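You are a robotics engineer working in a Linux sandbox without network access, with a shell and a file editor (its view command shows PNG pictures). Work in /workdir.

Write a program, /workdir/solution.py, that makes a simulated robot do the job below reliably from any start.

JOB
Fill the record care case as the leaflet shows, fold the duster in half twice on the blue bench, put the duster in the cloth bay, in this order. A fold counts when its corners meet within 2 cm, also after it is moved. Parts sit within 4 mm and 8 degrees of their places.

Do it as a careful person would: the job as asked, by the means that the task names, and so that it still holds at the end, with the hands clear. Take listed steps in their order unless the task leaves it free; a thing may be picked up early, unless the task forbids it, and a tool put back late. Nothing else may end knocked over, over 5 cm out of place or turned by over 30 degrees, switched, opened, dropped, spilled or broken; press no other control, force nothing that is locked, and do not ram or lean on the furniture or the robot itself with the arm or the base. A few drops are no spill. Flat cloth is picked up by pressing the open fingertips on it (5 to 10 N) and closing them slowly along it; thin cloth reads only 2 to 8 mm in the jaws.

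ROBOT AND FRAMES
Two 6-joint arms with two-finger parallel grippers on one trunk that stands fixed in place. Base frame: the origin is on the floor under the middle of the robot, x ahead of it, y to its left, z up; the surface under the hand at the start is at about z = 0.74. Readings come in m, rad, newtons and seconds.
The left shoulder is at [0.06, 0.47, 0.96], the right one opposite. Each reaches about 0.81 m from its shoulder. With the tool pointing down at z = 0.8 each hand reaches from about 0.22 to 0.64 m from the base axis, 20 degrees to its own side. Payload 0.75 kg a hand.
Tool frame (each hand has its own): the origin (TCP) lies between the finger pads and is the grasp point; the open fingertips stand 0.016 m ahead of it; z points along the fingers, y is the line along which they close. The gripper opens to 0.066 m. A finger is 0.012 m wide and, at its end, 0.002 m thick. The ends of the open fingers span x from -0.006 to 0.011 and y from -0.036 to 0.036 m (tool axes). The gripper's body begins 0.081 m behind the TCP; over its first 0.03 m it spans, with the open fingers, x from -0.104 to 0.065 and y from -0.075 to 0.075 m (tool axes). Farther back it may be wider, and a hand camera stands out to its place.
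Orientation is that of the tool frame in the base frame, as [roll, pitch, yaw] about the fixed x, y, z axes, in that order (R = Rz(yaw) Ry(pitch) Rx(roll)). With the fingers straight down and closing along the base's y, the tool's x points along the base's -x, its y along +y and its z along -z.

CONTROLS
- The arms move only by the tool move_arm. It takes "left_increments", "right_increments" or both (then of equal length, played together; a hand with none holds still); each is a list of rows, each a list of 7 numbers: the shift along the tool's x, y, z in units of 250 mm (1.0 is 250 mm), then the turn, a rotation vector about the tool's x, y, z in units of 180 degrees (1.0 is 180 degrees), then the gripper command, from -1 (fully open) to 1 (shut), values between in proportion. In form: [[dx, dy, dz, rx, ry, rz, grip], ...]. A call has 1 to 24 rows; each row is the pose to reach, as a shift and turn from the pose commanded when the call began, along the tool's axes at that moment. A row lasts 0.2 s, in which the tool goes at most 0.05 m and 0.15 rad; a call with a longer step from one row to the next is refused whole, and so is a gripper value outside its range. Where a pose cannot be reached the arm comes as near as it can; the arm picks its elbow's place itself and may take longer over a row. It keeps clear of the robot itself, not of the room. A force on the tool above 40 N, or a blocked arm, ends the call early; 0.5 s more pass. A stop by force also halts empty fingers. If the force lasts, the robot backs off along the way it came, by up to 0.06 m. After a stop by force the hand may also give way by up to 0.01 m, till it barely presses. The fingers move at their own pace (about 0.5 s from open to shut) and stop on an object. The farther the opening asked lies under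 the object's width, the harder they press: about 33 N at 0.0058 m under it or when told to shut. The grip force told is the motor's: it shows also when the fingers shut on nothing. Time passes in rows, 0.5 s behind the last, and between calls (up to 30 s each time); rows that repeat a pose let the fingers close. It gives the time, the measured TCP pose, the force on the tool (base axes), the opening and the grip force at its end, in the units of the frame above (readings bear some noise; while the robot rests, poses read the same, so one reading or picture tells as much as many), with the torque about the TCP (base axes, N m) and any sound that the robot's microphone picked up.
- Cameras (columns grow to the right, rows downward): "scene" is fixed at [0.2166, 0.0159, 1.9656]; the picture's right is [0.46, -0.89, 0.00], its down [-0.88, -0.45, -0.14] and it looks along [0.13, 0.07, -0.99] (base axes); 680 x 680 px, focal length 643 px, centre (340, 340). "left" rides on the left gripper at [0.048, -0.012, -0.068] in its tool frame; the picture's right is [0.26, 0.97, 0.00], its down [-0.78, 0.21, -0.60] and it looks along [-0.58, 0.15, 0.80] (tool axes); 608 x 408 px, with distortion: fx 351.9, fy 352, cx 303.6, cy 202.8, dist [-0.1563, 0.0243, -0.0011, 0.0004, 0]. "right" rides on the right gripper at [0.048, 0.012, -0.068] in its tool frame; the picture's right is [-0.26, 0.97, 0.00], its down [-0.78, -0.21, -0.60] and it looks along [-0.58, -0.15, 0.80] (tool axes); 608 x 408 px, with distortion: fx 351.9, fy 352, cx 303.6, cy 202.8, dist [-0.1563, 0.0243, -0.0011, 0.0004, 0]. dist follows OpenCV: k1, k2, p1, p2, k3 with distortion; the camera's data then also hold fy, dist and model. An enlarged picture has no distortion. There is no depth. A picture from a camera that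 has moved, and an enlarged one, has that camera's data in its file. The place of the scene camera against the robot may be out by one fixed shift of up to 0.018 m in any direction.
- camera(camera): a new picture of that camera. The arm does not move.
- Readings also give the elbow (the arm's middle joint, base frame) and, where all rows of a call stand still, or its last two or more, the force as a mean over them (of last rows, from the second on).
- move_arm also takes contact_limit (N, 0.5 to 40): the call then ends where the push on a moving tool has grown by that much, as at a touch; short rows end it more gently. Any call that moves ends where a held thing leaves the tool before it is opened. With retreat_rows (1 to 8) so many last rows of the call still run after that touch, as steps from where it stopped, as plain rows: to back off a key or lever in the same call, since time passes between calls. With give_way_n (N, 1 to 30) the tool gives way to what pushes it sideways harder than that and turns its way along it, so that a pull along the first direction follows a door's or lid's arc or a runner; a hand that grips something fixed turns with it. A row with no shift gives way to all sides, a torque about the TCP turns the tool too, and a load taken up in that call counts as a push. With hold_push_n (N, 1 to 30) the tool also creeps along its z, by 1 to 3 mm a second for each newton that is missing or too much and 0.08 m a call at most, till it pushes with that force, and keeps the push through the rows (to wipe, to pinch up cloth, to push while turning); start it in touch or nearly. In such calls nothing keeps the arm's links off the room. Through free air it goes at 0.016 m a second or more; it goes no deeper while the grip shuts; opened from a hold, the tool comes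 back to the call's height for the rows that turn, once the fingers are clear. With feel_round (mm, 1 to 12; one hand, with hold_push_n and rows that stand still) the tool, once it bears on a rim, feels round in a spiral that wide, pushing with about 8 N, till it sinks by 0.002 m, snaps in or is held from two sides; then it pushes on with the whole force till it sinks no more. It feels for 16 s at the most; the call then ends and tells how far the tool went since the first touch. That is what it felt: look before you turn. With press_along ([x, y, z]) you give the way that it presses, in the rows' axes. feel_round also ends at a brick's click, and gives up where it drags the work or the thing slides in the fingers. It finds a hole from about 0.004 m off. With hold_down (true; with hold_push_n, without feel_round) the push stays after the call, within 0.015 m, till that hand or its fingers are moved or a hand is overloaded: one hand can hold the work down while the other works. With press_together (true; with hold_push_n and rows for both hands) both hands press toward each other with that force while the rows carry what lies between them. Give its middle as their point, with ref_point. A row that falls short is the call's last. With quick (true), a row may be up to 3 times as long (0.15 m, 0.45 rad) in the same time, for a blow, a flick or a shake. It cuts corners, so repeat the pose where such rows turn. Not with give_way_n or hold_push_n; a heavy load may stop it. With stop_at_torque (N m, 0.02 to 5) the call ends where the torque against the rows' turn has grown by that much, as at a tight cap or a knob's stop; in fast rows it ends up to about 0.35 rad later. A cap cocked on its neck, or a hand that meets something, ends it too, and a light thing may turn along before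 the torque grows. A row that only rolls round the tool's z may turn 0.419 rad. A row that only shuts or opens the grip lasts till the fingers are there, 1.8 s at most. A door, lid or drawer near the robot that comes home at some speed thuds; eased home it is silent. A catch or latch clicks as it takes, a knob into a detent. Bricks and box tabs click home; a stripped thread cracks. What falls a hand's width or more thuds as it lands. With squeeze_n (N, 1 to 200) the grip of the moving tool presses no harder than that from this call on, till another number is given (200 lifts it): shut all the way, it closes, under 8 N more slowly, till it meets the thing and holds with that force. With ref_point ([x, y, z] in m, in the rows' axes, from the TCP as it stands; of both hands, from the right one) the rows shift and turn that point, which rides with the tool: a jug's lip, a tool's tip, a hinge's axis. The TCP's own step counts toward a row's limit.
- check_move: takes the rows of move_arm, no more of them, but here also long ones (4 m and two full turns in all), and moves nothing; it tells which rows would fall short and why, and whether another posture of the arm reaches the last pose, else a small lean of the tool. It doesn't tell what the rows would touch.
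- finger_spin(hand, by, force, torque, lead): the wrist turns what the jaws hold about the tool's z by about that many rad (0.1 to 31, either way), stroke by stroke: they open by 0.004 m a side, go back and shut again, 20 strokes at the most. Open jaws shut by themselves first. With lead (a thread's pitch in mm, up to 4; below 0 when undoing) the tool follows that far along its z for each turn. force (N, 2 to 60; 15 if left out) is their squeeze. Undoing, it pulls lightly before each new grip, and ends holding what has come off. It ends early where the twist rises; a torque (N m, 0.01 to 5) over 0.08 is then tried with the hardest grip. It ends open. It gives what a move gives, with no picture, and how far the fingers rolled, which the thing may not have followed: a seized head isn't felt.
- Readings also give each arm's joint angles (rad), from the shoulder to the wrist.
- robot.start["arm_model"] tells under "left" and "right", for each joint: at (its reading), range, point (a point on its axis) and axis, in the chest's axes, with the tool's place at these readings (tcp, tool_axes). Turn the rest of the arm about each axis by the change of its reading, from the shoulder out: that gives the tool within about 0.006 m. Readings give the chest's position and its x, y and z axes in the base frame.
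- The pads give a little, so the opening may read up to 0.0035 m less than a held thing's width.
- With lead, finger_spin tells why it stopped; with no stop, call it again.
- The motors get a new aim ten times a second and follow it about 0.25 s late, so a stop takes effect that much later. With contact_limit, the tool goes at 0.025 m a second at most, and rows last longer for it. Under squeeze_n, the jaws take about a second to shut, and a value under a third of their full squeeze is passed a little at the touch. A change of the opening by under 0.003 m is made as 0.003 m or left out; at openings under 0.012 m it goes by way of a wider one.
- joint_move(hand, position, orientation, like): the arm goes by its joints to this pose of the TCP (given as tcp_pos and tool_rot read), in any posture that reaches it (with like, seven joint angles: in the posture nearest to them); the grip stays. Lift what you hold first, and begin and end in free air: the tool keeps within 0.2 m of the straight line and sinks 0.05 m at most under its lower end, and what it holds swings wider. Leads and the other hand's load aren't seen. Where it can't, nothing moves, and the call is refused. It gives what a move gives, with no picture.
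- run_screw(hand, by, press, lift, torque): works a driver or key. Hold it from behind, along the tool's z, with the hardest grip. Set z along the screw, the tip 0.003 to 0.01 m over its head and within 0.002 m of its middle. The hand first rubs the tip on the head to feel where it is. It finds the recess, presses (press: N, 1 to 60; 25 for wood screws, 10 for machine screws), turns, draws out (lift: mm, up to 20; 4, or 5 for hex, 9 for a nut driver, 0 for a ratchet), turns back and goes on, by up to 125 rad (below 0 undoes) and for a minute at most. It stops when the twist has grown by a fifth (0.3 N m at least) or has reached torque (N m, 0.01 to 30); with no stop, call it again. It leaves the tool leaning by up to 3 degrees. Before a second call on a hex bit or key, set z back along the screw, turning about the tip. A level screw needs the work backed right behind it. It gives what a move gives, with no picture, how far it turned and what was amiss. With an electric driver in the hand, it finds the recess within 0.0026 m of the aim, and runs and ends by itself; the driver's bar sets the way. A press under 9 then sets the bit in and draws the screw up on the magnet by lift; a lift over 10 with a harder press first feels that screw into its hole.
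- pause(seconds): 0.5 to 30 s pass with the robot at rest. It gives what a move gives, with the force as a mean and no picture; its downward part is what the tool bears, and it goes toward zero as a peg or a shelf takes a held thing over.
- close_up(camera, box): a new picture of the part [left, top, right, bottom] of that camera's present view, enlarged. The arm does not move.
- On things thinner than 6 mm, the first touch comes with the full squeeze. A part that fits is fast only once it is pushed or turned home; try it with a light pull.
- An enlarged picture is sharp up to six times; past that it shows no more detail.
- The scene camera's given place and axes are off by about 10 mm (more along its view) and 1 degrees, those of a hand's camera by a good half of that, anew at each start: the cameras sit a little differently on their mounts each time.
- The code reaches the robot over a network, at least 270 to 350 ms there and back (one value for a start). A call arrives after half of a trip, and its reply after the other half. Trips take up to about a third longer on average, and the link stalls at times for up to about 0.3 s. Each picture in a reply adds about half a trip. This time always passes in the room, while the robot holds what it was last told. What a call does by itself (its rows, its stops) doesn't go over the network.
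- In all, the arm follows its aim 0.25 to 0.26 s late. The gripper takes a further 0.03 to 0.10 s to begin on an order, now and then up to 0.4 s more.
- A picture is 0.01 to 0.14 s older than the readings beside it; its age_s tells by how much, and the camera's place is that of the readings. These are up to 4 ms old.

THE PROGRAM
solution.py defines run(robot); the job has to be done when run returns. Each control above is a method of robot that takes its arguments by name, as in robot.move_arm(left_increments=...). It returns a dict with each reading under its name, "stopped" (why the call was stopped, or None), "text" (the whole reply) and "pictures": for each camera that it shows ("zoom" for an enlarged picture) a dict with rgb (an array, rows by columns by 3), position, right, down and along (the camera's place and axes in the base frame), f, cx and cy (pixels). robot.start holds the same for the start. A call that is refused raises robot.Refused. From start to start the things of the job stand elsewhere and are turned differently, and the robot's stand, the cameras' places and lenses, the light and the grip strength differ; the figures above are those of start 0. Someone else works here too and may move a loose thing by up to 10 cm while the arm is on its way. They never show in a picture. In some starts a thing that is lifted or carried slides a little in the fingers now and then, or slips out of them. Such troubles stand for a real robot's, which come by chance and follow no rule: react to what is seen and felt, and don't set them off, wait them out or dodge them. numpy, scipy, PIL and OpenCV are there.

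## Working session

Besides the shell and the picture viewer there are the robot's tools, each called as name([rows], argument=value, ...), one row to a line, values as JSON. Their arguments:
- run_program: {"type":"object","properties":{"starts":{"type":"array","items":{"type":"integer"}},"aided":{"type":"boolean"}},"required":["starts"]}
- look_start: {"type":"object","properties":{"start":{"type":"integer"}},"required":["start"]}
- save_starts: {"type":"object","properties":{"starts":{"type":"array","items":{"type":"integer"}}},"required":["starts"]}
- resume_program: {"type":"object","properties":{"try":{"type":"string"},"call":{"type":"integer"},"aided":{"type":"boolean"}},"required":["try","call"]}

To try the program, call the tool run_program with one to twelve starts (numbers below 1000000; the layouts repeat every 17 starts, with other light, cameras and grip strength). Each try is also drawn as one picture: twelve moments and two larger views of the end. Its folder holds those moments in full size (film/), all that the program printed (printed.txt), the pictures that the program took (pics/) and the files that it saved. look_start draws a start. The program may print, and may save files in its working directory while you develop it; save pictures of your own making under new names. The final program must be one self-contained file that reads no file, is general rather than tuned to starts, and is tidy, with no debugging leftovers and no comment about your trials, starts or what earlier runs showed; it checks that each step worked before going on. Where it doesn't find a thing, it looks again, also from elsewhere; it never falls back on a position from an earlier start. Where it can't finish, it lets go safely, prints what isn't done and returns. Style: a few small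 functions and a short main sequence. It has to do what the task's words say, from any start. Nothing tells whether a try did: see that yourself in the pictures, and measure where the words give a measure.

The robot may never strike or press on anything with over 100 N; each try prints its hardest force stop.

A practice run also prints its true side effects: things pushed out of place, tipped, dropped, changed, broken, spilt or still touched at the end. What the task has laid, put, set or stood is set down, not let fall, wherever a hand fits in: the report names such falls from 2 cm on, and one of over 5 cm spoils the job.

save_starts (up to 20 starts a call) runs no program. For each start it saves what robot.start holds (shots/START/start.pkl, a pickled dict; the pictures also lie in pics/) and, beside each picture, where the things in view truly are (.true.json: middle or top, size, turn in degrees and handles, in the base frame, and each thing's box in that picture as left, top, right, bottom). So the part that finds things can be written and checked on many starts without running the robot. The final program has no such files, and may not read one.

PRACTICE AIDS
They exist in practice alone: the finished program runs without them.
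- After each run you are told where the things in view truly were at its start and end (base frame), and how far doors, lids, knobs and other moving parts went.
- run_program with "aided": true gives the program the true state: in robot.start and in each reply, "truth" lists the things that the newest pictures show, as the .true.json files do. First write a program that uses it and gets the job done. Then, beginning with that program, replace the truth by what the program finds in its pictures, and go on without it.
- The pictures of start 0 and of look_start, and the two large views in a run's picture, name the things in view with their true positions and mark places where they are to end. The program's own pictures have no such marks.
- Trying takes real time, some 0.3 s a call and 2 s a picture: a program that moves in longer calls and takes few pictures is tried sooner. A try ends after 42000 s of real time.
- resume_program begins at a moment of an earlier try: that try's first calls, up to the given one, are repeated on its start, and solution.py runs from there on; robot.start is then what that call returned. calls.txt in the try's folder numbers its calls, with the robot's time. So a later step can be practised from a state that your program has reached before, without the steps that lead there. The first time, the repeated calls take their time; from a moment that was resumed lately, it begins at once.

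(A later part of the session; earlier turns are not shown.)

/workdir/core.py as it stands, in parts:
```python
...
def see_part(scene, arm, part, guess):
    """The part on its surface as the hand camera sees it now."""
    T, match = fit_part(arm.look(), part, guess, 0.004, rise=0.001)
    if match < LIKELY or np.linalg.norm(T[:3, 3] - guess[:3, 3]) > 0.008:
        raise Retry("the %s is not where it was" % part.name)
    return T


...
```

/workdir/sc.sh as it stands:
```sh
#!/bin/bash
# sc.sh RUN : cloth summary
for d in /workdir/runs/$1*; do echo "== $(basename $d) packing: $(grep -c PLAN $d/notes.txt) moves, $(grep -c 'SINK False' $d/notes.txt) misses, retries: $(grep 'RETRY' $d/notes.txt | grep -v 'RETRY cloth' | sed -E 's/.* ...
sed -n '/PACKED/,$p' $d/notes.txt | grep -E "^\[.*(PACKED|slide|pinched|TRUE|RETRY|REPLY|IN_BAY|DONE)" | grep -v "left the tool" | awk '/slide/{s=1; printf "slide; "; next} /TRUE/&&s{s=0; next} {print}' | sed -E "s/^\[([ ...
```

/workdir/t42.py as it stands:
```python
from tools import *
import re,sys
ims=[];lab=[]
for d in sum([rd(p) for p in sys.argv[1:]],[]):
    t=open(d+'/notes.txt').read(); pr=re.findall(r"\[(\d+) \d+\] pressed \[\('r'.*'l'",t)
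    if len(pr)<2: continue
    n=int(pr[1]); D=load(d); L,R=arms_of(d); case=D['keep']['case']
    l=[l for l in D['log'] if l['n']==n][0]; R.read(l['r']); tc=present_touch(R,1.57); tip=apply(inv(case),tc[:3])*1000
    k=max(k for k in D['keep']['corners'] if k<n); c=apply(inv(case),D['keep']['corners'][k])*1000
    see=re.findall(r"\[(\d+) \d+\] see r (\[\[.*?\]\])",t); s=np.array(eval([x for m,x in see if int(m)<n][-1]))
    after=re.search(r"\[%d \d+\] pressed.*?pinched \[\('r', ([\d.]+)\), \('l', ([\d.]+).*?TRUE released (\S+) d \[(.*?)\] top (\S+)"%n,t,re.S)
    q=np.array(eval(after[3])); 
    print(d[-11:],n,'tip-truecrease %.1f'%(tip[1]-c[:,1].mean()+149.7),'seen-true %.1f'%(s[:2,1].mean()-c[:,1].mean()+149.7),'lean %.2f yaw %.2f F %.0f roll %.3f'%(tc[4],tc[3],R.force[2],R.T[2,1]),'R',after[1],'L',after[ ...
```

run_program(starts=[78,79,80,81,82,83,84,85,86,87,88,92], aided=true)

```text
start 78: the program ran to its end; ended at 1225 s after 446 calls; force stops 0; side effects: none; picture: runs/136_start78/film.png
truly, at the start (base frame, m): wash bottle middle [0.626, -0.09, 0.788], turned -96.0 degrees; stylus fluid bottle middle [0.606, -0.249, 0.771], turned -94.0 degrees; stylus brush middle [0.486, -0.365, 0.761], turned -86.0 degrees; record weight middle [0.555, -0.09, 0.762], turned -82.0 degrees; single adapter middle [0.629, -0.157, 0.754], turned -88.0 degrees; bubble level middle [0.549, -0.235, 0.753], turned -74.0 degrees; record brush middle [0.542, 0.041, 0.755], turned -88.0 degrees; spare stylus pod middle [0.611, -0.318, 0.756], turned -96.0 degrees; duster middle [0.47, 0.271, 0.742], its own corners [[0.301, 0.39, 0.741], [0.341, 0.115, 0.741], [0.637, 0.146, 0.741], [0.594, 0.438, 0.741]], 98% lying open; blue bench top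 [0.625, 0.1, 0.74], turned -90.0 degrees; cloth bay top [0.4, -0.071, 0.746], turned -90.0 degrees
truly, at the end (base frame, m): wash bottle middle [0.467, -0.201, 0.794], turned -52.0 degrees; stylus fluid bottle middle [0.467, -0.256, 0.777], turned -109.0 degrees; stylus brush middle [0.468, -0.309, 0.767], turned -86.0 degrees; record weight middle [0.401, -0.204, 0.768], turned -38.0 degrees; single adapter middle [0.402, -0.263, 0.76], turned 152.0 degrees; bubble level middle [0.401, -0.312, 0.759], turned 16.0 degrees; record brush middle [0.336, -0.224, 0.761], turned -90.0 degrees; spare stylus pod middle [0.336, -0.308, 0.762], turned 0.0 degrees; duster middle [0.408, -0.077, 0.749], its own corners [[0.497, -0.042, 0.763], [0.479, -0.01, 0.749], [0.481, -0.008, 0.748], [0.481, -0.008, 0.747]], 28% lying open; blue bench top [0.625, 0.1, 0.74], turned -90.0 degrees; cloth bay top [0.401, -0.071, 0.746], turned -90.0 degrees
Stopped: the duster does not lie folded in its bay. Not done: put the duster in its bay.

start 79: the program did not end by itself; ended at 1073 s after 381 calls; force stops 0; side effects: none; picture: runs/136_start79/film.png
truly, at the start (base frame, m): wash bottle middle [0.615, -0.135, 0.788], turned -82.0 degrees; stylus fluid bottle middle [0.616, -0.207, 0.771], turned -72.0 degrees; stylus brush middle [0.572, -0.339, 0.761], turned -104.0 degrees; record weight middle [0.55, -0.083, 0.762], turned -79.0 degrees; single adapter middle [0.558, -0.165, 0.754], turned -93.0 degrees; bubble level middle [0.545, -0.278, 0.753], turned -67.0 degrees; record brush middle [0.564, 0.022, 0.755], turned -92.0 degrees; spare stylus pod middle [0.611, -0.286, 0.756], turned -49.0 degrees; duster middle [0.47, 0.271, 0.742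], its own corners [[0.301, 0.39, 0.741], [0.341, 0.115, 0.741], [0.637, 0.146, 0.741], [0.594, 0.438, 0.741]], 98% lying open; blue bench top [0.625, 0.1, 0.74], turned -90.0 degrees; cloth bay top [0.4, -0.071, 0.746], turned -90.0 degrees; record care case middle [0.4, -0.155, 0.755], turned -90.0 degrees
truly, at the end (base frame, m): wash bottle middle [0.465, -0.202, 0.794], turned -37.0 degrees; stylus fluid bottle middle [0.466, -0.256, 0.777], turned -117.0 degrees; stylus brush middle [0.466, -0.309, 0.767], turned -29.0 degrees; record weight middle [0.4, -0.204, 0.768], turned -46.0 degrees; single adapter middle [0.4, -0.264, 0.76], turned -48.0 degrees; bubble level middle [0.4, -0.314, 0.759], turned 8.0 degrees; record brush middle [0.335, -0.224, 0.761], turned -90.0 degrees; spare stylus pod middle [0.334, -0.308, 0.762], turned 0.0 degrees; duster middle [0.346, 0.162, 0.742], its own corners [[0.274, 0.228, 0.741], [0.273, 0.231, 0.743], [0.272, 0.232, 0.742], [0.272, 0.226, 0.741]], 27% lying open; blue bench top [0.625, 0.1, 0.74], turned -90.0 degrees; cloth bay top [0.4, -0.071, 0.746], turned -90.0 degrees

start 80: the program did not end by itself; ended at 582 s after 238 calls; force stops 0; side effects: rk wash is still touched; picture: runs/136_start80/film.png
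truly, at the start (base frame, m): wash bottle middle [0.63, -0.158, 0.788], turned -56.0 degrees; stylus fluid bottle middle [0.603, -0.238, 0.771], turned -107.0 degrees; stylus brush middle [0.643, -0.224, 0.761], turned -90.0 degrees; record weight middle [0.63, -0.063, 0.762], turned -98.0 degrees; single adapter middle [0.547, -0.183, 0.754], turned -65.0 degrees; bubble level middle [0.534, -0.263, 0.753], turned -95.0 degrees; record brush middle [0.571, 0.073, 0.755], turned -97.0 degrees; spare stylus pod middle [0.634, -0.311, 0.756], turned -86.0 degrees; duster middle [0.47, 0.271, 0.742], its own corners [[0.301, 0.39, 0.741], [0.341, 0.115, 0.741], [0.637, 0.146, 0.741], [0.594, 0.438, 0.741]], 98% lying open; blue bench top [0.625, 0.1, 0.74], turned -90.0 degrees; cloth bay top [0.4, -0.071, 0.746], turned -90.0 degrees; record care case middle [0.4, -0.155, 0.755], turned -90.0 degrees
truly, at the end (base frame, m): wash bottle middle [0.467, -0.203, 0.809], turned -10.0 degrees; stylus fluid bottle middle [0.468, -0.256, 0.777], turned -137.0 degrees; stylus brush middle [0.467, -0.309, 0.767], turned -29.0 degrees; record weight middle [0.401, -0.204, 0.768], turned -53.0 degrees; single adapter middle [0.401, -0.264, 0.76], turned 10.0 degrees; bubble level middle [0.401, -0.313, 0.759], turned -5.0 degrees; record brush middle [0.335, -0.224, 0.761], turned -90.0 degrees; spare stylus pod middle [0.336, -0.309, 0.762], turned 0.0 degrees; duster middle [0.47, 0.271, 0.742], its own corners [[0.301, 0.39, 0.741], [0.341, 0.115, 0.741], [0.637, 0.146, 0.741], [0.594, 0.438, 0.741]], 98% lying open; blue bench top [0.625, 0.1, 0.74], turned -90.0 degrees; cloth bay top [0.401, -0.07, 0.746], turned -90.0 degrees; record care case middle [0.401, -0.154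, 0.755], turned -90.0 degrees; leaflet middle [0.8, -0.181, 0.873], turned -85.0 degrees

start 81: the program ran to its end; ended at 1245 s after 419 calls; force stops 0; side effects: none; picture: runs/136_start81/film.png
truly, at the start (base frame, m): wash bottle middle [0.638, -0.094, 0.788], turned -111.0 degrees; stylus fluid bottle middle [0.619, -0.221, 0.771], turned -73.0 degrees; stylus brush middle [0.531, -0.366, 0.761], turned -85.0 degrees; record weight middle [0.562, -0.07, 0.762], turned -89.0 degrees; single adapter middle [0.553, -0.191, 0.754], turned -86.0 degrees; bubble level middle [0.539, -0.275, 0.753], turned -87.0 degrees; record brush middle [0.565, 0.021, 0.755], turned -96.0 degrees; spare stylus pod middle [0.662, -0.292, 0.756], turned -109.0 degrees; duster middle [0.47, 0.271, 0.742], its own corners [[0.301, 0.39, 0.741], [0.341, 0.115, 0.741], [0.637, 0.146, 0.741], [0.594, 0.438, 0.741]], 98% lying open; blue bench top [0.625, 0.1, 0.74], turned -90.0 degrees; cloth bay top [0.4, -0.071, 0.746], turned -90.0 degrees; record care case middle [0.4, -0.155, 0.755], turned -90.0 degrees
truly, at the end (base frame, m): wash bottle middle [0.465, -0.201, 0.794], turned -6.0 degrees; stylus fluid bottle middle [0.466, -0.256, 0.777], turned -117.0 degrees; stylus brush middle [0.466, -0.309, 0.767], turned 35.0 degrees; record weight middle [0.4, -0.204, 0.768], turned -58.0 degrees; single adapter middle [0.4, -0.264, 0.76], turned 19.0 degrees; bubble level middle [0.399, -0.313, 0.759], turned 3.0 degrees; record brush middle [0.334, -0.225, 0.761], turned -90.0 degrees; spare stylus pod middle [0.334, -0.309, 0.762], turned -179.0 degrees; duster middle [0.413, -0.082, 0.749], its own corners [[0.496, -0.034, 0.756], [0.494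, -0.029, 0.759], [0.496, -0.024, 0.757], [0.495, -0.024, 0.755]], 26% lying open; blue bench top [0.625, 0.1, 0.74], turned -90.0 degrees; cloth bay top [0.4, -0.071, 0.746], turned -90.0 degrees

start 82: the program ran to its end; ended at 1315 s after 459 calls; force stops 2, the hardest at 40 N; side effects: none; picture: runs/136_start82/film.png
truly, at the start (base frame, m): wash bottle middle [0.625, -0.059, 0.788], turned -72.0 degrees; stylus fluid bottle middle [0.605, -0.256, 0.771], turned -117.0 degrees; stylus brush middle [0.532, -0.353, 0.761], turned -94.0 degrees; record weight middle [0.547, -0.085, 0.762], turned -90.0 degrees; single adapter middle [0.579, -0.169, 0.754], turned -84.0 degrees; bubble level middle [0.556, -0.246, 0.753], turned -100.0 degrees; record brush middle [0.548, 0.013, 0.755], turned -105.0 degrees; spare stylus pod middle [0.615, -0.315, 0.756], turned -105.0 degrees; duster middle [0.47, 0.271, 0.742], its own corners [[0.301, 0.39, 0.741], [0.341, 0.115, 0.741], [0.637, 0.146, 0.741], [0.594, 0.438, 0.741]], 98% lying open; blue bench top [0.625, 0.1, 0.74], turned -90.0 degrees; cloth bay top [0.4, -0.071, 0.746], turned -90.0 degrees; record care case middle [0.4, -0.155, 0.755], turned -90.0 degrees
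truly, at the end (base frame, m): wash bottle middle [0.466, -0.201, 0.794], turned 32.0 degrees; stylus fluid bottle middle [0.466, -0.256, 0.777], turned -148.0 degrees; stylus brush middle [0.467, -0.308, 0.767], turned 25.0 degrees; record weight middle [0.401, -0.203, 0.768], turned -61.0 degrees; single adapter middle [0.4, -0.263, 0.76], turned -25.0 degrees; bubble level middle [0.401, -0.313, 0.759], turned 5.0 degrees; record brush middle [0.335, -0.224, 0.761], turned -90.0 degrees; spare stylus pod middle [0.334, -0.309, 0.762], turned -91.0 degrees; duster middle [0.417, -0.084, 0.75], its own corners [[0.496, -0.062, 0.776], [0.495, -0.026, 0.749], [0.496, -0.021, 0.747], [0.496, -0.022, 0.747]], 27% lying open; blue bench top [0.625, 0.1, 0.74], turned -90.0 degrees; cloth bay top [0.4, -0.071, 0.746], turned -90.0 degrees
Stopped: the duster does not lie folded in its bay. Not done: put the duster in its bay.

start 83: the program ran to its end; ended at 1690 s after 570 calls; force stops 0; side effects: none; picture: runs/136_start83/film.png
truly, at the start (base frame, m): wash bottle middle [0.535, -0.074, 0.788], turned -87.0 degrees; stylus fluid bottle middle [0.601, -0.242, 0.771], turned -55.0 degrees; stylus brush middle [0.53, -0.347, 0.761], turned -104.0 degrees; record weight middle [0.599, -0.072, 0.762], turned -87.0 degrees; single adapter middle [0.55, -0.168, 0.754], turned -98.0 degrees; bubble level middle [0.639, -0.189, 0.753], turned -92.0 degrees; record brush middle [0.595, 0.032, 0.755], turned -62.0 degrees; spare stylus pod middle [0.613, -0.309, 0.756], turned -64.0 degrees; duster middle [0.47, 0.271, 0.742], its own corners [[0.301, 0.39, 0.741], [0.341, 0.115, 0.741], [0.637, 0.146, 0.741], [0.594, 0.438, 0.741]],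 98% lying open; blue bench top [0.625, 0.1, 0.74], turned -90.0 degrees; cloth bay top [0.4, -0.071, 0.746], turned -90.0 degrees; record care case middle [0.4, -0.155, 0.755], turned -90.0 degrees
truly, at the end (base frame, m): wash bottle middle [0.465, -0.202, 0.794], turned -101.0 degrees; stylus fluid bottle middle [0.467, -0.257, 0.777], turned -84.0 degrees; stylus brush middle [0.466, -0.31, 0.767], turned 2.0 degrees; record weight middle [0.401, -0.205, 0.768], turned -56.0 degrees; single adapter middle [0.4, -0.265, 0.76], turned -23.0 degrees; bubble level middle [0.4, -0.312, 0.759], turned 133.0 degrees; record brush middle [0.334, -0.226, 0.761], turned -90.0 degrees; spare stylus pod middle [0.335, -0.309, 0.762], turned 0.0 degrees; duster middle [0.411, -0.083, 0.749], its own corners [[0.496, -0.049, 0.765], [0.487, -0.024, 0.749], [0.487, -0.019, 0.748], [0.488, -0.018, 0.747]], 27% lying open; blue bench top [0.625, 0.1, 0.74], turned -90.0 degrees; cloth bay top [0.4, -0.071, 0.746], turned -90.0 degrees
Stopped: the duster does not lie folded in its bay. Not done: put the duster in its bay.

start 84: the program did not end by itself; ended at 886 s after 335 calls; force stops 0; side effects: rk cloth is still touched; picture: runs/136_start84/film.png
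truly, at the start (base frame, m): wash bottle middle [0.649, -0.145, 0.788], turned -81.0 degrees; stylus fluid bottle middle [0.598, -0.219, 0.771], turned -103.0 degrees; stylus brush middle [0.595, -0.339, 0.761], turned -55.0 degrees; record weight middle [0.63, -0.061, 0.762], turned -107.0 degrees; single adapter middle [0.55, -0.142, 0.754], turned -84.0 degrees; bubble level middle [0.562, -0.269, 0.753], turned -77.0 degrees; record brush middle [0.574, 0.05, 0.755], turned -65.0 degrees; spare stylus pod middle [0.635, -0.287, 0.756], turned -115.0 degrees; duster middle [0.47, 0.271, 0.742], its own corners [[0.301, 0.39, 0.741], [0.341, 0.115, 0.741], [0.637, 0.146, 0.741], [0.594, 0.438, 0.741]], 98% lying open; blue bench top [0.625, 0.1, 0.74], turned -90.0 degrees; cloth bay top [0.4, -0.071, 0.746], turned -90.0 degrees; record care case middle [0.4, -0.155, 0.755], turned -90.0 degrees
truly, at the end (base frame, m): stylus brush middle [0.466, -0.309, 0.767], turned 35.0 degrees; record weight middle [0.4, -0.205, 0.768], turned -62.0 degrees; single adapter middle [0.4, -0.265, 0.76], turned -25.0 degrees; bubble level middle [0.4, -0.313, 0.759], turned -18.0 degrees; record brush middle [0.334, -0.224, 0.761], turned -90.0 degrees; spare stylus pod middle [0.335, -0.309, 0.762], turned 0.0 degrees; duster middle [0.433, 0.222, 0.828], its own corners [[0.438, 0.371, 0.763], [0.42, 0.077, 0.751], [0.421, 0.077, 0.75], [0.441, 0.373, 0.764]], 5% lying open; blue bench top [0.625, 0.1, 0.74], turned -90.0 degrees; cloth bay top [0.4, -0.071, 0.746], turned -90.0 degrees; record care case middle [0.4, -0.155, 0.755], turned -90.0 degrees

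start 85: the program ran to its end; ended at 1168 s after 423 calls; force stops 0; side effects: none; picture: runs/136_start85/film.png
truly, at the start (base frame, m): wash bottle middle [0.678, -0.133, 0.788], turned -106.0 degrees; stylus fluid bottle middle [0.601, -0.178, 0.771], turned -86.0 degrees; stylus brush middle [0.559, -0.227, 0.761], turned -109.0 degrees; record weight middle [0.553, -0.098, 0.762], turned -86.0 degrees; single adapter middle [0.544, -0.159, 0.754], turned -90.0 degrees; bubble level middle [0.65, -0.189, 0.753], turned -57.0 degrees; record brush middle [0.554, 0.023, 0.755], turned -112.0 degrees; spare stylus pod middle [0.63, -0.328, 0.756], turned -48.0 degrees; duster middle [0.47, 0.271, 0.742], its own corners [[0.301, 0.39, 0.741], [0.341, 0.115, 0.741], [0.637, 0.146, 0.741], [0.594, 0.438, 0.741]], 98% lying open; blue bench top [0.625, 0.1, 0.74], turned -90.0 degrees; cloth bay top [0.4, -0.071, 0.746], turned -90.0 degrees; record care case middle [0.4, -0.155, 0.755], turned -90.0 degrees
truly, at the end (base frame, m): wash bottle middle [0.467, -0.2, 0.794], turned -167.0 degrees; stylus fluid bottle middle [0.467, -0.256, 0.777], turned -117.0 degrees; stylus brush middle [0.467, -0.308, 0.767], turned -34.0 degrees; record weight middle [0.401, -0.203, 0.768], turned -87.0 degrees; single adapter middle [0.402, -0.263, 0.76], turned -30.0 degrees; bubble level middle [0.401, -0.312, 0.759], turned -147.0 degrees; record brush middle [0.335, -0.225, 0.761], turned -89.0 degrees; spare stylus pod middle [0.334, -0.309, 0.762], turned -180.0 degrees; duster middle [0.337, 0.145, 0.744], its own corners [[0.271, 0.228, 0.741], [0.271, 0.222, 0.742], [0.231, 0.157, 0.739], [0.232, 0.148, 0.739]], 31% lying open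; blue bench top [0.625, 0.1, 0.74], turned -90.0 degrees; cloth bay top [0.4, -0.07, 0.746], turned -90.0 degrees
Stopped: the duster's corners do not meet. Not done: fold the duster twice; put the duster in its bay.

start 86: the program ran to its end; ended at 1274 s after 460 calls; force stops 0; side effects: none; picture: runs/136_start86/film.png
truly, at the start (base frame, m): wash bottle middle [0.651, -0.145, 0.788], turned -109.0 degrees; stylus fluid bottle middle [0.597, -0.24, 0.771], turned -86.0 degrees; stylus brush middle [0.54, -0.373, 0.761], turned -102.0 degrees; record weight middle [0.619, -0.072, 0.762], turned -94.0 degrees; single adapter middle [0.542, -0.129, 0.754], turned -108.0 degrees; bubble level middle [0.643, -0.209, 0.753], turned -93.0 degrees; record brush middle [0.581, 0.018, 0.755], turned -45.0 degrees; spare stylus pod middle [0.547, -0.257, 0.756], turned -78.0 degrees; duster middle [0.47, 0.271, 0.742], its own corners [[0.301, 0.39, 0.741], [0.341, 0.115, 0.741], [0.637, 0.146, 0.741], [0.594, 0.439, 0.741]], 98% lying open; blue bench top [0.625, 0.1, 0.74], turned -90.0 degrees; cloth bay top [0.4, -0.071, 0.746], turned -90.0 degrees; record care case middle [0.4, -0.155, 0.755], turned -90.0 degrees; leaflet middle [0.796, -0.077, 0.873], turned -91.0 degrees
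truly, at the end (base frame, m): wash bottle middle [0.467, -0.201, 0.794], turned -139.0 degrees; stylus fluid bottle middle [0.467, -0.256, 0.777], turned -101.0 degrees; stylus brush middle [0.466, -0.309, 0.767], turned 19.0 degrees; record weight middle [0.401, -0.203, 0.768], turned -64.0 degrees; single adapter middle [0.401, -0.264, 0.76], turned -47.0 degrees; bubble level middle [0.4, -0.312, 0.759], turned 147.0 degrees; record brush middle [0.335, -0.224, 0.761], turned -90.0 degrees; spare stylus pod middle [0.336, -0.308, 0.762], turned 0.0 degrees; duster middle [0.413, -0.085, 0.749], its own corners [[0.496, -0.036, 0.753], [0.496, -0.033, 0.758], [0.496, -0.031, 0.757], [0.496, -0.032, 0.756]], 26% lying open; blue bench top [0.625, 0.1, 0.74], turned -90.0 degrees; cloth bay top [0.4, -0.07, 0.746], turned -90.0 degrees

start 87: the program ran to its end; ended at 631 s after 250 calls; force stops 0; side effects: none; picture: runs/136_start87/film.png
truly, at the start (base frame, m): wash bottle middle [0.595, -0.103, 0.788], turned -98.0 degrees; stylus fluid bottle middle [0.651, -0.128, 0.771], turned -69.0 degrees; stylus brush middle [0.581, -0.349, 0.761], turned -61.0 degrees; record weight middle [0.64, -0.028, 0.762], turned -97.0 degrees; single adapter middle [0.561, -0.18, 0.754], turned -74.0 degrees; bubble level middle [0.638, -0.187, 0.753], turned -108.0 degrees; record brush middle [0.568, 0.007, 0.755], turned -88.0 degrees; spare stylus pod middle [0.586, -0.261, 0.756], turned -70.0 degrees; duster middle [0.47, 0.271, 0.742], its own corners [[0.301, 0.39, 0.741], [0.341, 0.115, 0.741], [0.637, 0.146, 0.741], [0.594, 0.438, 0.741]], 98% lying open; blue bench top [0.625, 0.1, 0.74], turned -90.0 degrees; cloth bay top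 [0.4, -0.071, 0.746], turned -90.0 degrees; record care case middle [0.4, -0.155, 0.755], turned -90.0 degrees
truly, at the end (base frame, m): wash bottle middle [0.579, -0.436, 0.788], turned -158.0 degrees; stylus fluid bottle middle [0.651, -0.128, 0.771], turned -69.0 degrees; stylus brush middle [0.581, -0.349, 0.761], turned -61.0 degrees; record weight middle [0.4, -0.204, 0.768], turned -99.0 degrees; single adapter middle [0.401, -0.264, 0.76], turned -12.0 degrees; bubble level middle [0.4, -0.313, 0.759], turned 132.0 degrees; record brush middle [0.334, -0.226, 0.767], turned -89.0 degrees; spare stylus pod middle [0.335, -0.308, 0.762], turned 0.0 degrees; duster middle [0.47, 0.271, 0.742], its own corners [[0.301, 0.39, 0.741], [0.341, 0.115, 0.741], [0.637, 0.146, 0.741], [0.594, 0.438, 0.741]], 98% lying open; blue bench top [0.625, 0.1, 0.74], turned -90.0 degrees; cloth bay top [0.4, -0.071, 0.746], turned -90.0 degrees
Stopped: the record brush is out of reach. Not done: fill the case; fold the duster twice; put the duster in its bay.

start 88: the program ran to its end; ended at 1266 s after 448 calls; force stops 0; side effects: none; picture: runs/136_start88/film.png
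truly, at the start (base frame, m): wash bottle middle [0.613, -0.143, 0.788], turned -91.0 degrees; stylus fluid bottle middle [0.612, -0.245, 0.771], turned -79.0 degrees; stylus brush middle [0.549, -0.333, 0.761], turned -105.0 degrees; record weight middle [0.571, -0.071, 0.762], turned -88.0 degrees; single adapter middle [0.557, -0.194, 0.754], turned -79.0 degrees; bubble level middle [0.56, -0.271, 0.753], turned -114.0 degrees; record brush middle [0.599, 0.037, 0.755], turned -92.0 degrees; spare stylus pod middle [0.618, -0.326, 0.756], turned -89.0 degrees; duster middle [0.47, 0.271, 0.742], its own corners [[0.301, 0.39, 0.741], [0.341, 0.115, 0.741], [0.637, 0.146, 0.741], [0.594, 0.439, 0.741]], 98% lying open; blue bench top [0.625, 0.1, 0.74], turned -90.0 degrees; cloth bay top [0.4, -0.071, 0.746], turned -90.0 degrees; record care case middle [0.4, -0.155, 0.755], turned -90.0 degrees
truly, at the end (base frame, m): wash bottle middle [0.467, -0.201, 0.794], turned -46.0 degrees; stylus fluid bottle middle [0.467, -0.258, 0.777], turned -79.0 degrees; stylus brush middle [0.467, -0.309, 0.767], turned -16.0 degrees; record weight middle [0.4, -0.204, 0.768], turned -44.0 degrees; single adapter middle [0.4, -0.264, 0.76], turned 10.0 degrees; bubble level middle [0.4, -0.314, 0.759], turned -24.0 degrees; record brush middle [0.335, -0.225, 0.761], turned 90.0 degrees; spare stylus pod middle [0.334, -0.309, 0.762], turned 180.0 degrees; duster middle [0.347, 0.135, 0.749], its own corners [[0.294, 0.249, 0.741], [0.278, 0.22, 0.742], [0.304, 0.122, 0.741], [0.393, 0.14, 0.741]], 30% lying open; blue bench top [0.625, 0.1, 0.74], turned -90.0 degrees; cloth bay top [0.4, -0.071, 0.746], turned -90.0 degrees
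Stopped: the duster's outline was not found. Not done: fold the duster twice; put the duster in its bay.

start 92: the program ran to its end; ended at 613 s after 238 calls; force stops 0; side effects: none; picture: runs/136_start92/film.png
truly, at the start (base frame, m): wash bottle middle [0.683, -0.301, 0.788], turned -70.0 degrees; stylus fluid bottle middle [0.623, -0.301, 0.771], turned -59.0 degrees; stylus brush middle [0.65, -0.492, 0.761], turned -99.0 degrees; record weight middle [0.635, -0.212, 0.762], turned -78.0 degrees; single adapter middle [0.541, -0.311, 0.754], turned -95.0 degrees; bubble level middle [0.613, -0.451, 0.753], turned -89.0 degrees; record brush middle [0.543, -0.22, 0.755], turned -88.0 degrees; spare stylus pod middle [0.684, -0.413, 0.756], turned -61.0 degrees; duster middle [0.47, 0.071, 0.742], its own corners [[0.301, 0.19, 0.741], [0.341, -0.085, 0.741], [0.637, -0.054, 0.741], [0.594, 0.238, 0.741]], 98% lying open; blue bench top [0.625, -0.1, 0.74], turned -90.0 degrees; cloth bay top [0.4, -0.271, 0.746], turned -90.0 degrees; record care case middle [0.4, -0.355, 0.755], turned -90.0 degrees
truly, at the end (base frame, m): wash bottle middle [0.46, -0.415, 0.778], turned -134.0 degrees; stylus fluid bottle middle [0.464, -0.459, 0.777], turned -89.0 degrees; stylus brush middle [0.465, -0.509, 0.767], turned 171.0 degrees; record weight middle [0.4, -0.405, 0.768], turned 11.0 degrees; single adapter middle [0.399, -0.465, 0.76], turned -156.0 degrees; bubble level middle [0.399, -0.513, 0.759], turned -149.0 degrees; record brush middle [0.333, -0.426, 0.761], turned -90.0 degrees; spare stylus pod middle [0.333, -0.51, 0.762], turned 0.0 degrees; duster middle [0.47, 0.071, 0.742], its own corners [[0.301, 0.19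, 0.741], [0.341, -0.085, 0.741], [0.637, -0.054, 0.741], [0.594, 0.238, 0.741]], 98% lying open; blue bench top [0.625, -0.1, 0.74], turned -90.0 degrees; cloth bay top [0.399, -0.272, 0.746], turned -90.0 degrees
Stopped: the wash bottle is out of reach. Not done: fill the case; fold the duster twice; put the duster in its bay.
```

```bash
cd /workdir; ./sc.sh 136 | sed -E 's/\[([0-9]+) [0-9]+\] /\1 /g; s/PACKED;slide; //; s/pinched //g; s/released //g; s/the //g; s/ is not where it was/ moved/g' | cut -c1-420; python3 t42.py 136 | cut -c5-
```

```text
== 136_start78 packing: 10 moves, 5 misses, retries: 
276 324 [r 1.9 l 1.9];342 [298 299 2 1 298 299] top 0.751;374 [r 2.2 l 3.0];391 [45 44 45 2 2 2] top 0.76;427 [r 2.2];438 [39 40 41 3 3 1] top 0.763;446 END [39 40 41 3 3 1] top 0.763;446 IN_BAY False;
<run_path>.Unfinished: duster does not lie folded in its bay
== 136_start79 packing: 12 moves, 0 misses, retries: rw 'record weight moved');
264 312 [r 1.9 l 1.9];330 [298 299 2 2 298 299] top 0.75;362 [r 1.9 l 3.4];380 [4 5 3 2 5 6] top 0.754;
== 136_start80 packing: 10 moves, 2 misses, retries: 

== 136_start81 packing: 11 moves, 0 misses, retries: 
245 296 [r 1.8 l 1.8];314 [298 299 2 1 297 298] top 0.75;348 [r 1.8 l 2.6];365 [18 18 17 2 2 2] top 0.755;400 [r 3.1];411 [ 6 10 10 6 6 2] top 0.762;419 END [ 6 10 10 6 6 2] top 0.762;419 IN_BAY True;419 DONE;
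== 136_start82 packing: 12 moves, 3 misses, retries: rb 'stopped in row 2 (left hand): force on the;
286 334 [r 1.7 l 1.8];352 [298 297 2 2 299 298] top 0.751;383 REPLY move_arm stopped in row 1 right hand: force on tool passed its limit at 40 N r;386 [r 1.8 l 2.7];404 [51 55 55 4 5 4] top 0.765;440 [r 2.4];451 [45 50 49 5 5 1] top 0.776;459 END [45 50 49 5 5 1] top 0.776;459 IN_BAY False;
<run_path>.Unfinished: duster does not lie folded in its bay
== 136_start83 packing: 11 moves, 1 misses, retries: 
361 410 [r 1.9 l 1.9];428 [298 298 1 1 298 298] top 0.749;461 [r 2.0 l 3.4];479 [47 47 47 1 2 1] top 0.758;533 [r 2.6];544 [31 36 37 5 6 2] top 0.765;570 END [31 36 37 5 6 2] top 0.765;570 IN_BAY False;
<run_path>.Unfinished: duster does not lie folded in its bay
== 136_start84 packing: 13 moves, 1 misses, retries: ssp 'spare stylus pod moved');
281 332 [r 1.8 l 1.8];
== 136_start85 packing: 11 moves, 4 misses, retries: 
286 336 [r 1.8 l 1.8];354 [299 299 2 2 299 299] top 0.751;387 [r 2.1 l 1.8];405 [ 6 82 89 76 84 9] top 0.77;
<run_path>.Unfinished: duster's corners do not meet
== 136_start86 packing: 10 moves, 7 misses, retries: 
289 337 [r 1.8 l 1.8];355 [298 297 5 1 300 299] top 0.752;388 [r 2.2 l 2.4];405 [5 5 4 2 2 3] top 0.754;441 [r 2.4];452 [6 6 5 2 2 1] top 0.769;460 END [6 6 5 2 2 1] top 0.769;460 IN_BAY True;460 DONE;
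== 136_start87 packing: 11 moves, 2 misses, retries: rw 'stopped in row 7 (right hand): held thing ;rb 'stopped in row 15 (right hand): held thing;

<run_path>.Unfinished: record brush is out of reach
== 136_start88 packing: 10 moves, 3 misses, retries: 
267 316 [r 1.8 l 2.0];334 [298 299 2 1 297 298] top 0.75;370 RETRY cloth Retryduster is not in jaws [0.0022 0.0];382 [246 252 19 6 261 267] top 0.763;415 [r 1.7 l 7.8];433 [ 33 127 147 101 140 91] top 0.771;
<run_path>.Unfinished: duster's outline was not found
== 136_start92 packing: 10 moves, 1 misses, retries: ssp 'spare stylus pod moved');

<run_path>.Unfinished: wash bottle is out of reach
start78 361 tip-truecrease 11.0 seen-true 7.3 lean 0.58 yaw 1.52 F 26 roll 0.003 R 2.2 L 3.0 top-bot [-20. -10.] max 45 0.76Traceback (most recent call last):
  File "/workdir/t42.py", line 7, in <module>
    n=int(pr[1]); D=load(d); L,R=arms_of(d); case=D['keep']['case']
                    ~~~~^^^
  File "/workdir/tools.py", line 8, in load
    if d not in _L: _L[d]=pickle.load(open(f'{d}/log.pkl','rb'))
                                      ~~~~^^^^^^^^^^^^^^^^^^^^^
FileNotFoundError: [Errno 2] No such file or directory: '/workdir/runs/136_start79/log.pkl'
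```

```bash
cd /workdir && wc -l src/*.py && ls runs | tail -15
```

```text
  112 src/10_geometry.py
  168 src/20_vision.py
  189 src/25_parts.py
  263 src/30_arm.py
  151 src/35_scene.py
  153 src/40_plan.py
  219 src/50_pack.py
  368 src/60_cloth.py
   45 src/70_main.py
 1668 total
133_start74
134_start74
135_start74
136_start78
136_start79
136_start80
136_start81
136_start82
136_start83
136_start84
136_start85
136_start86
136_start87
136_start88
136_start92
```

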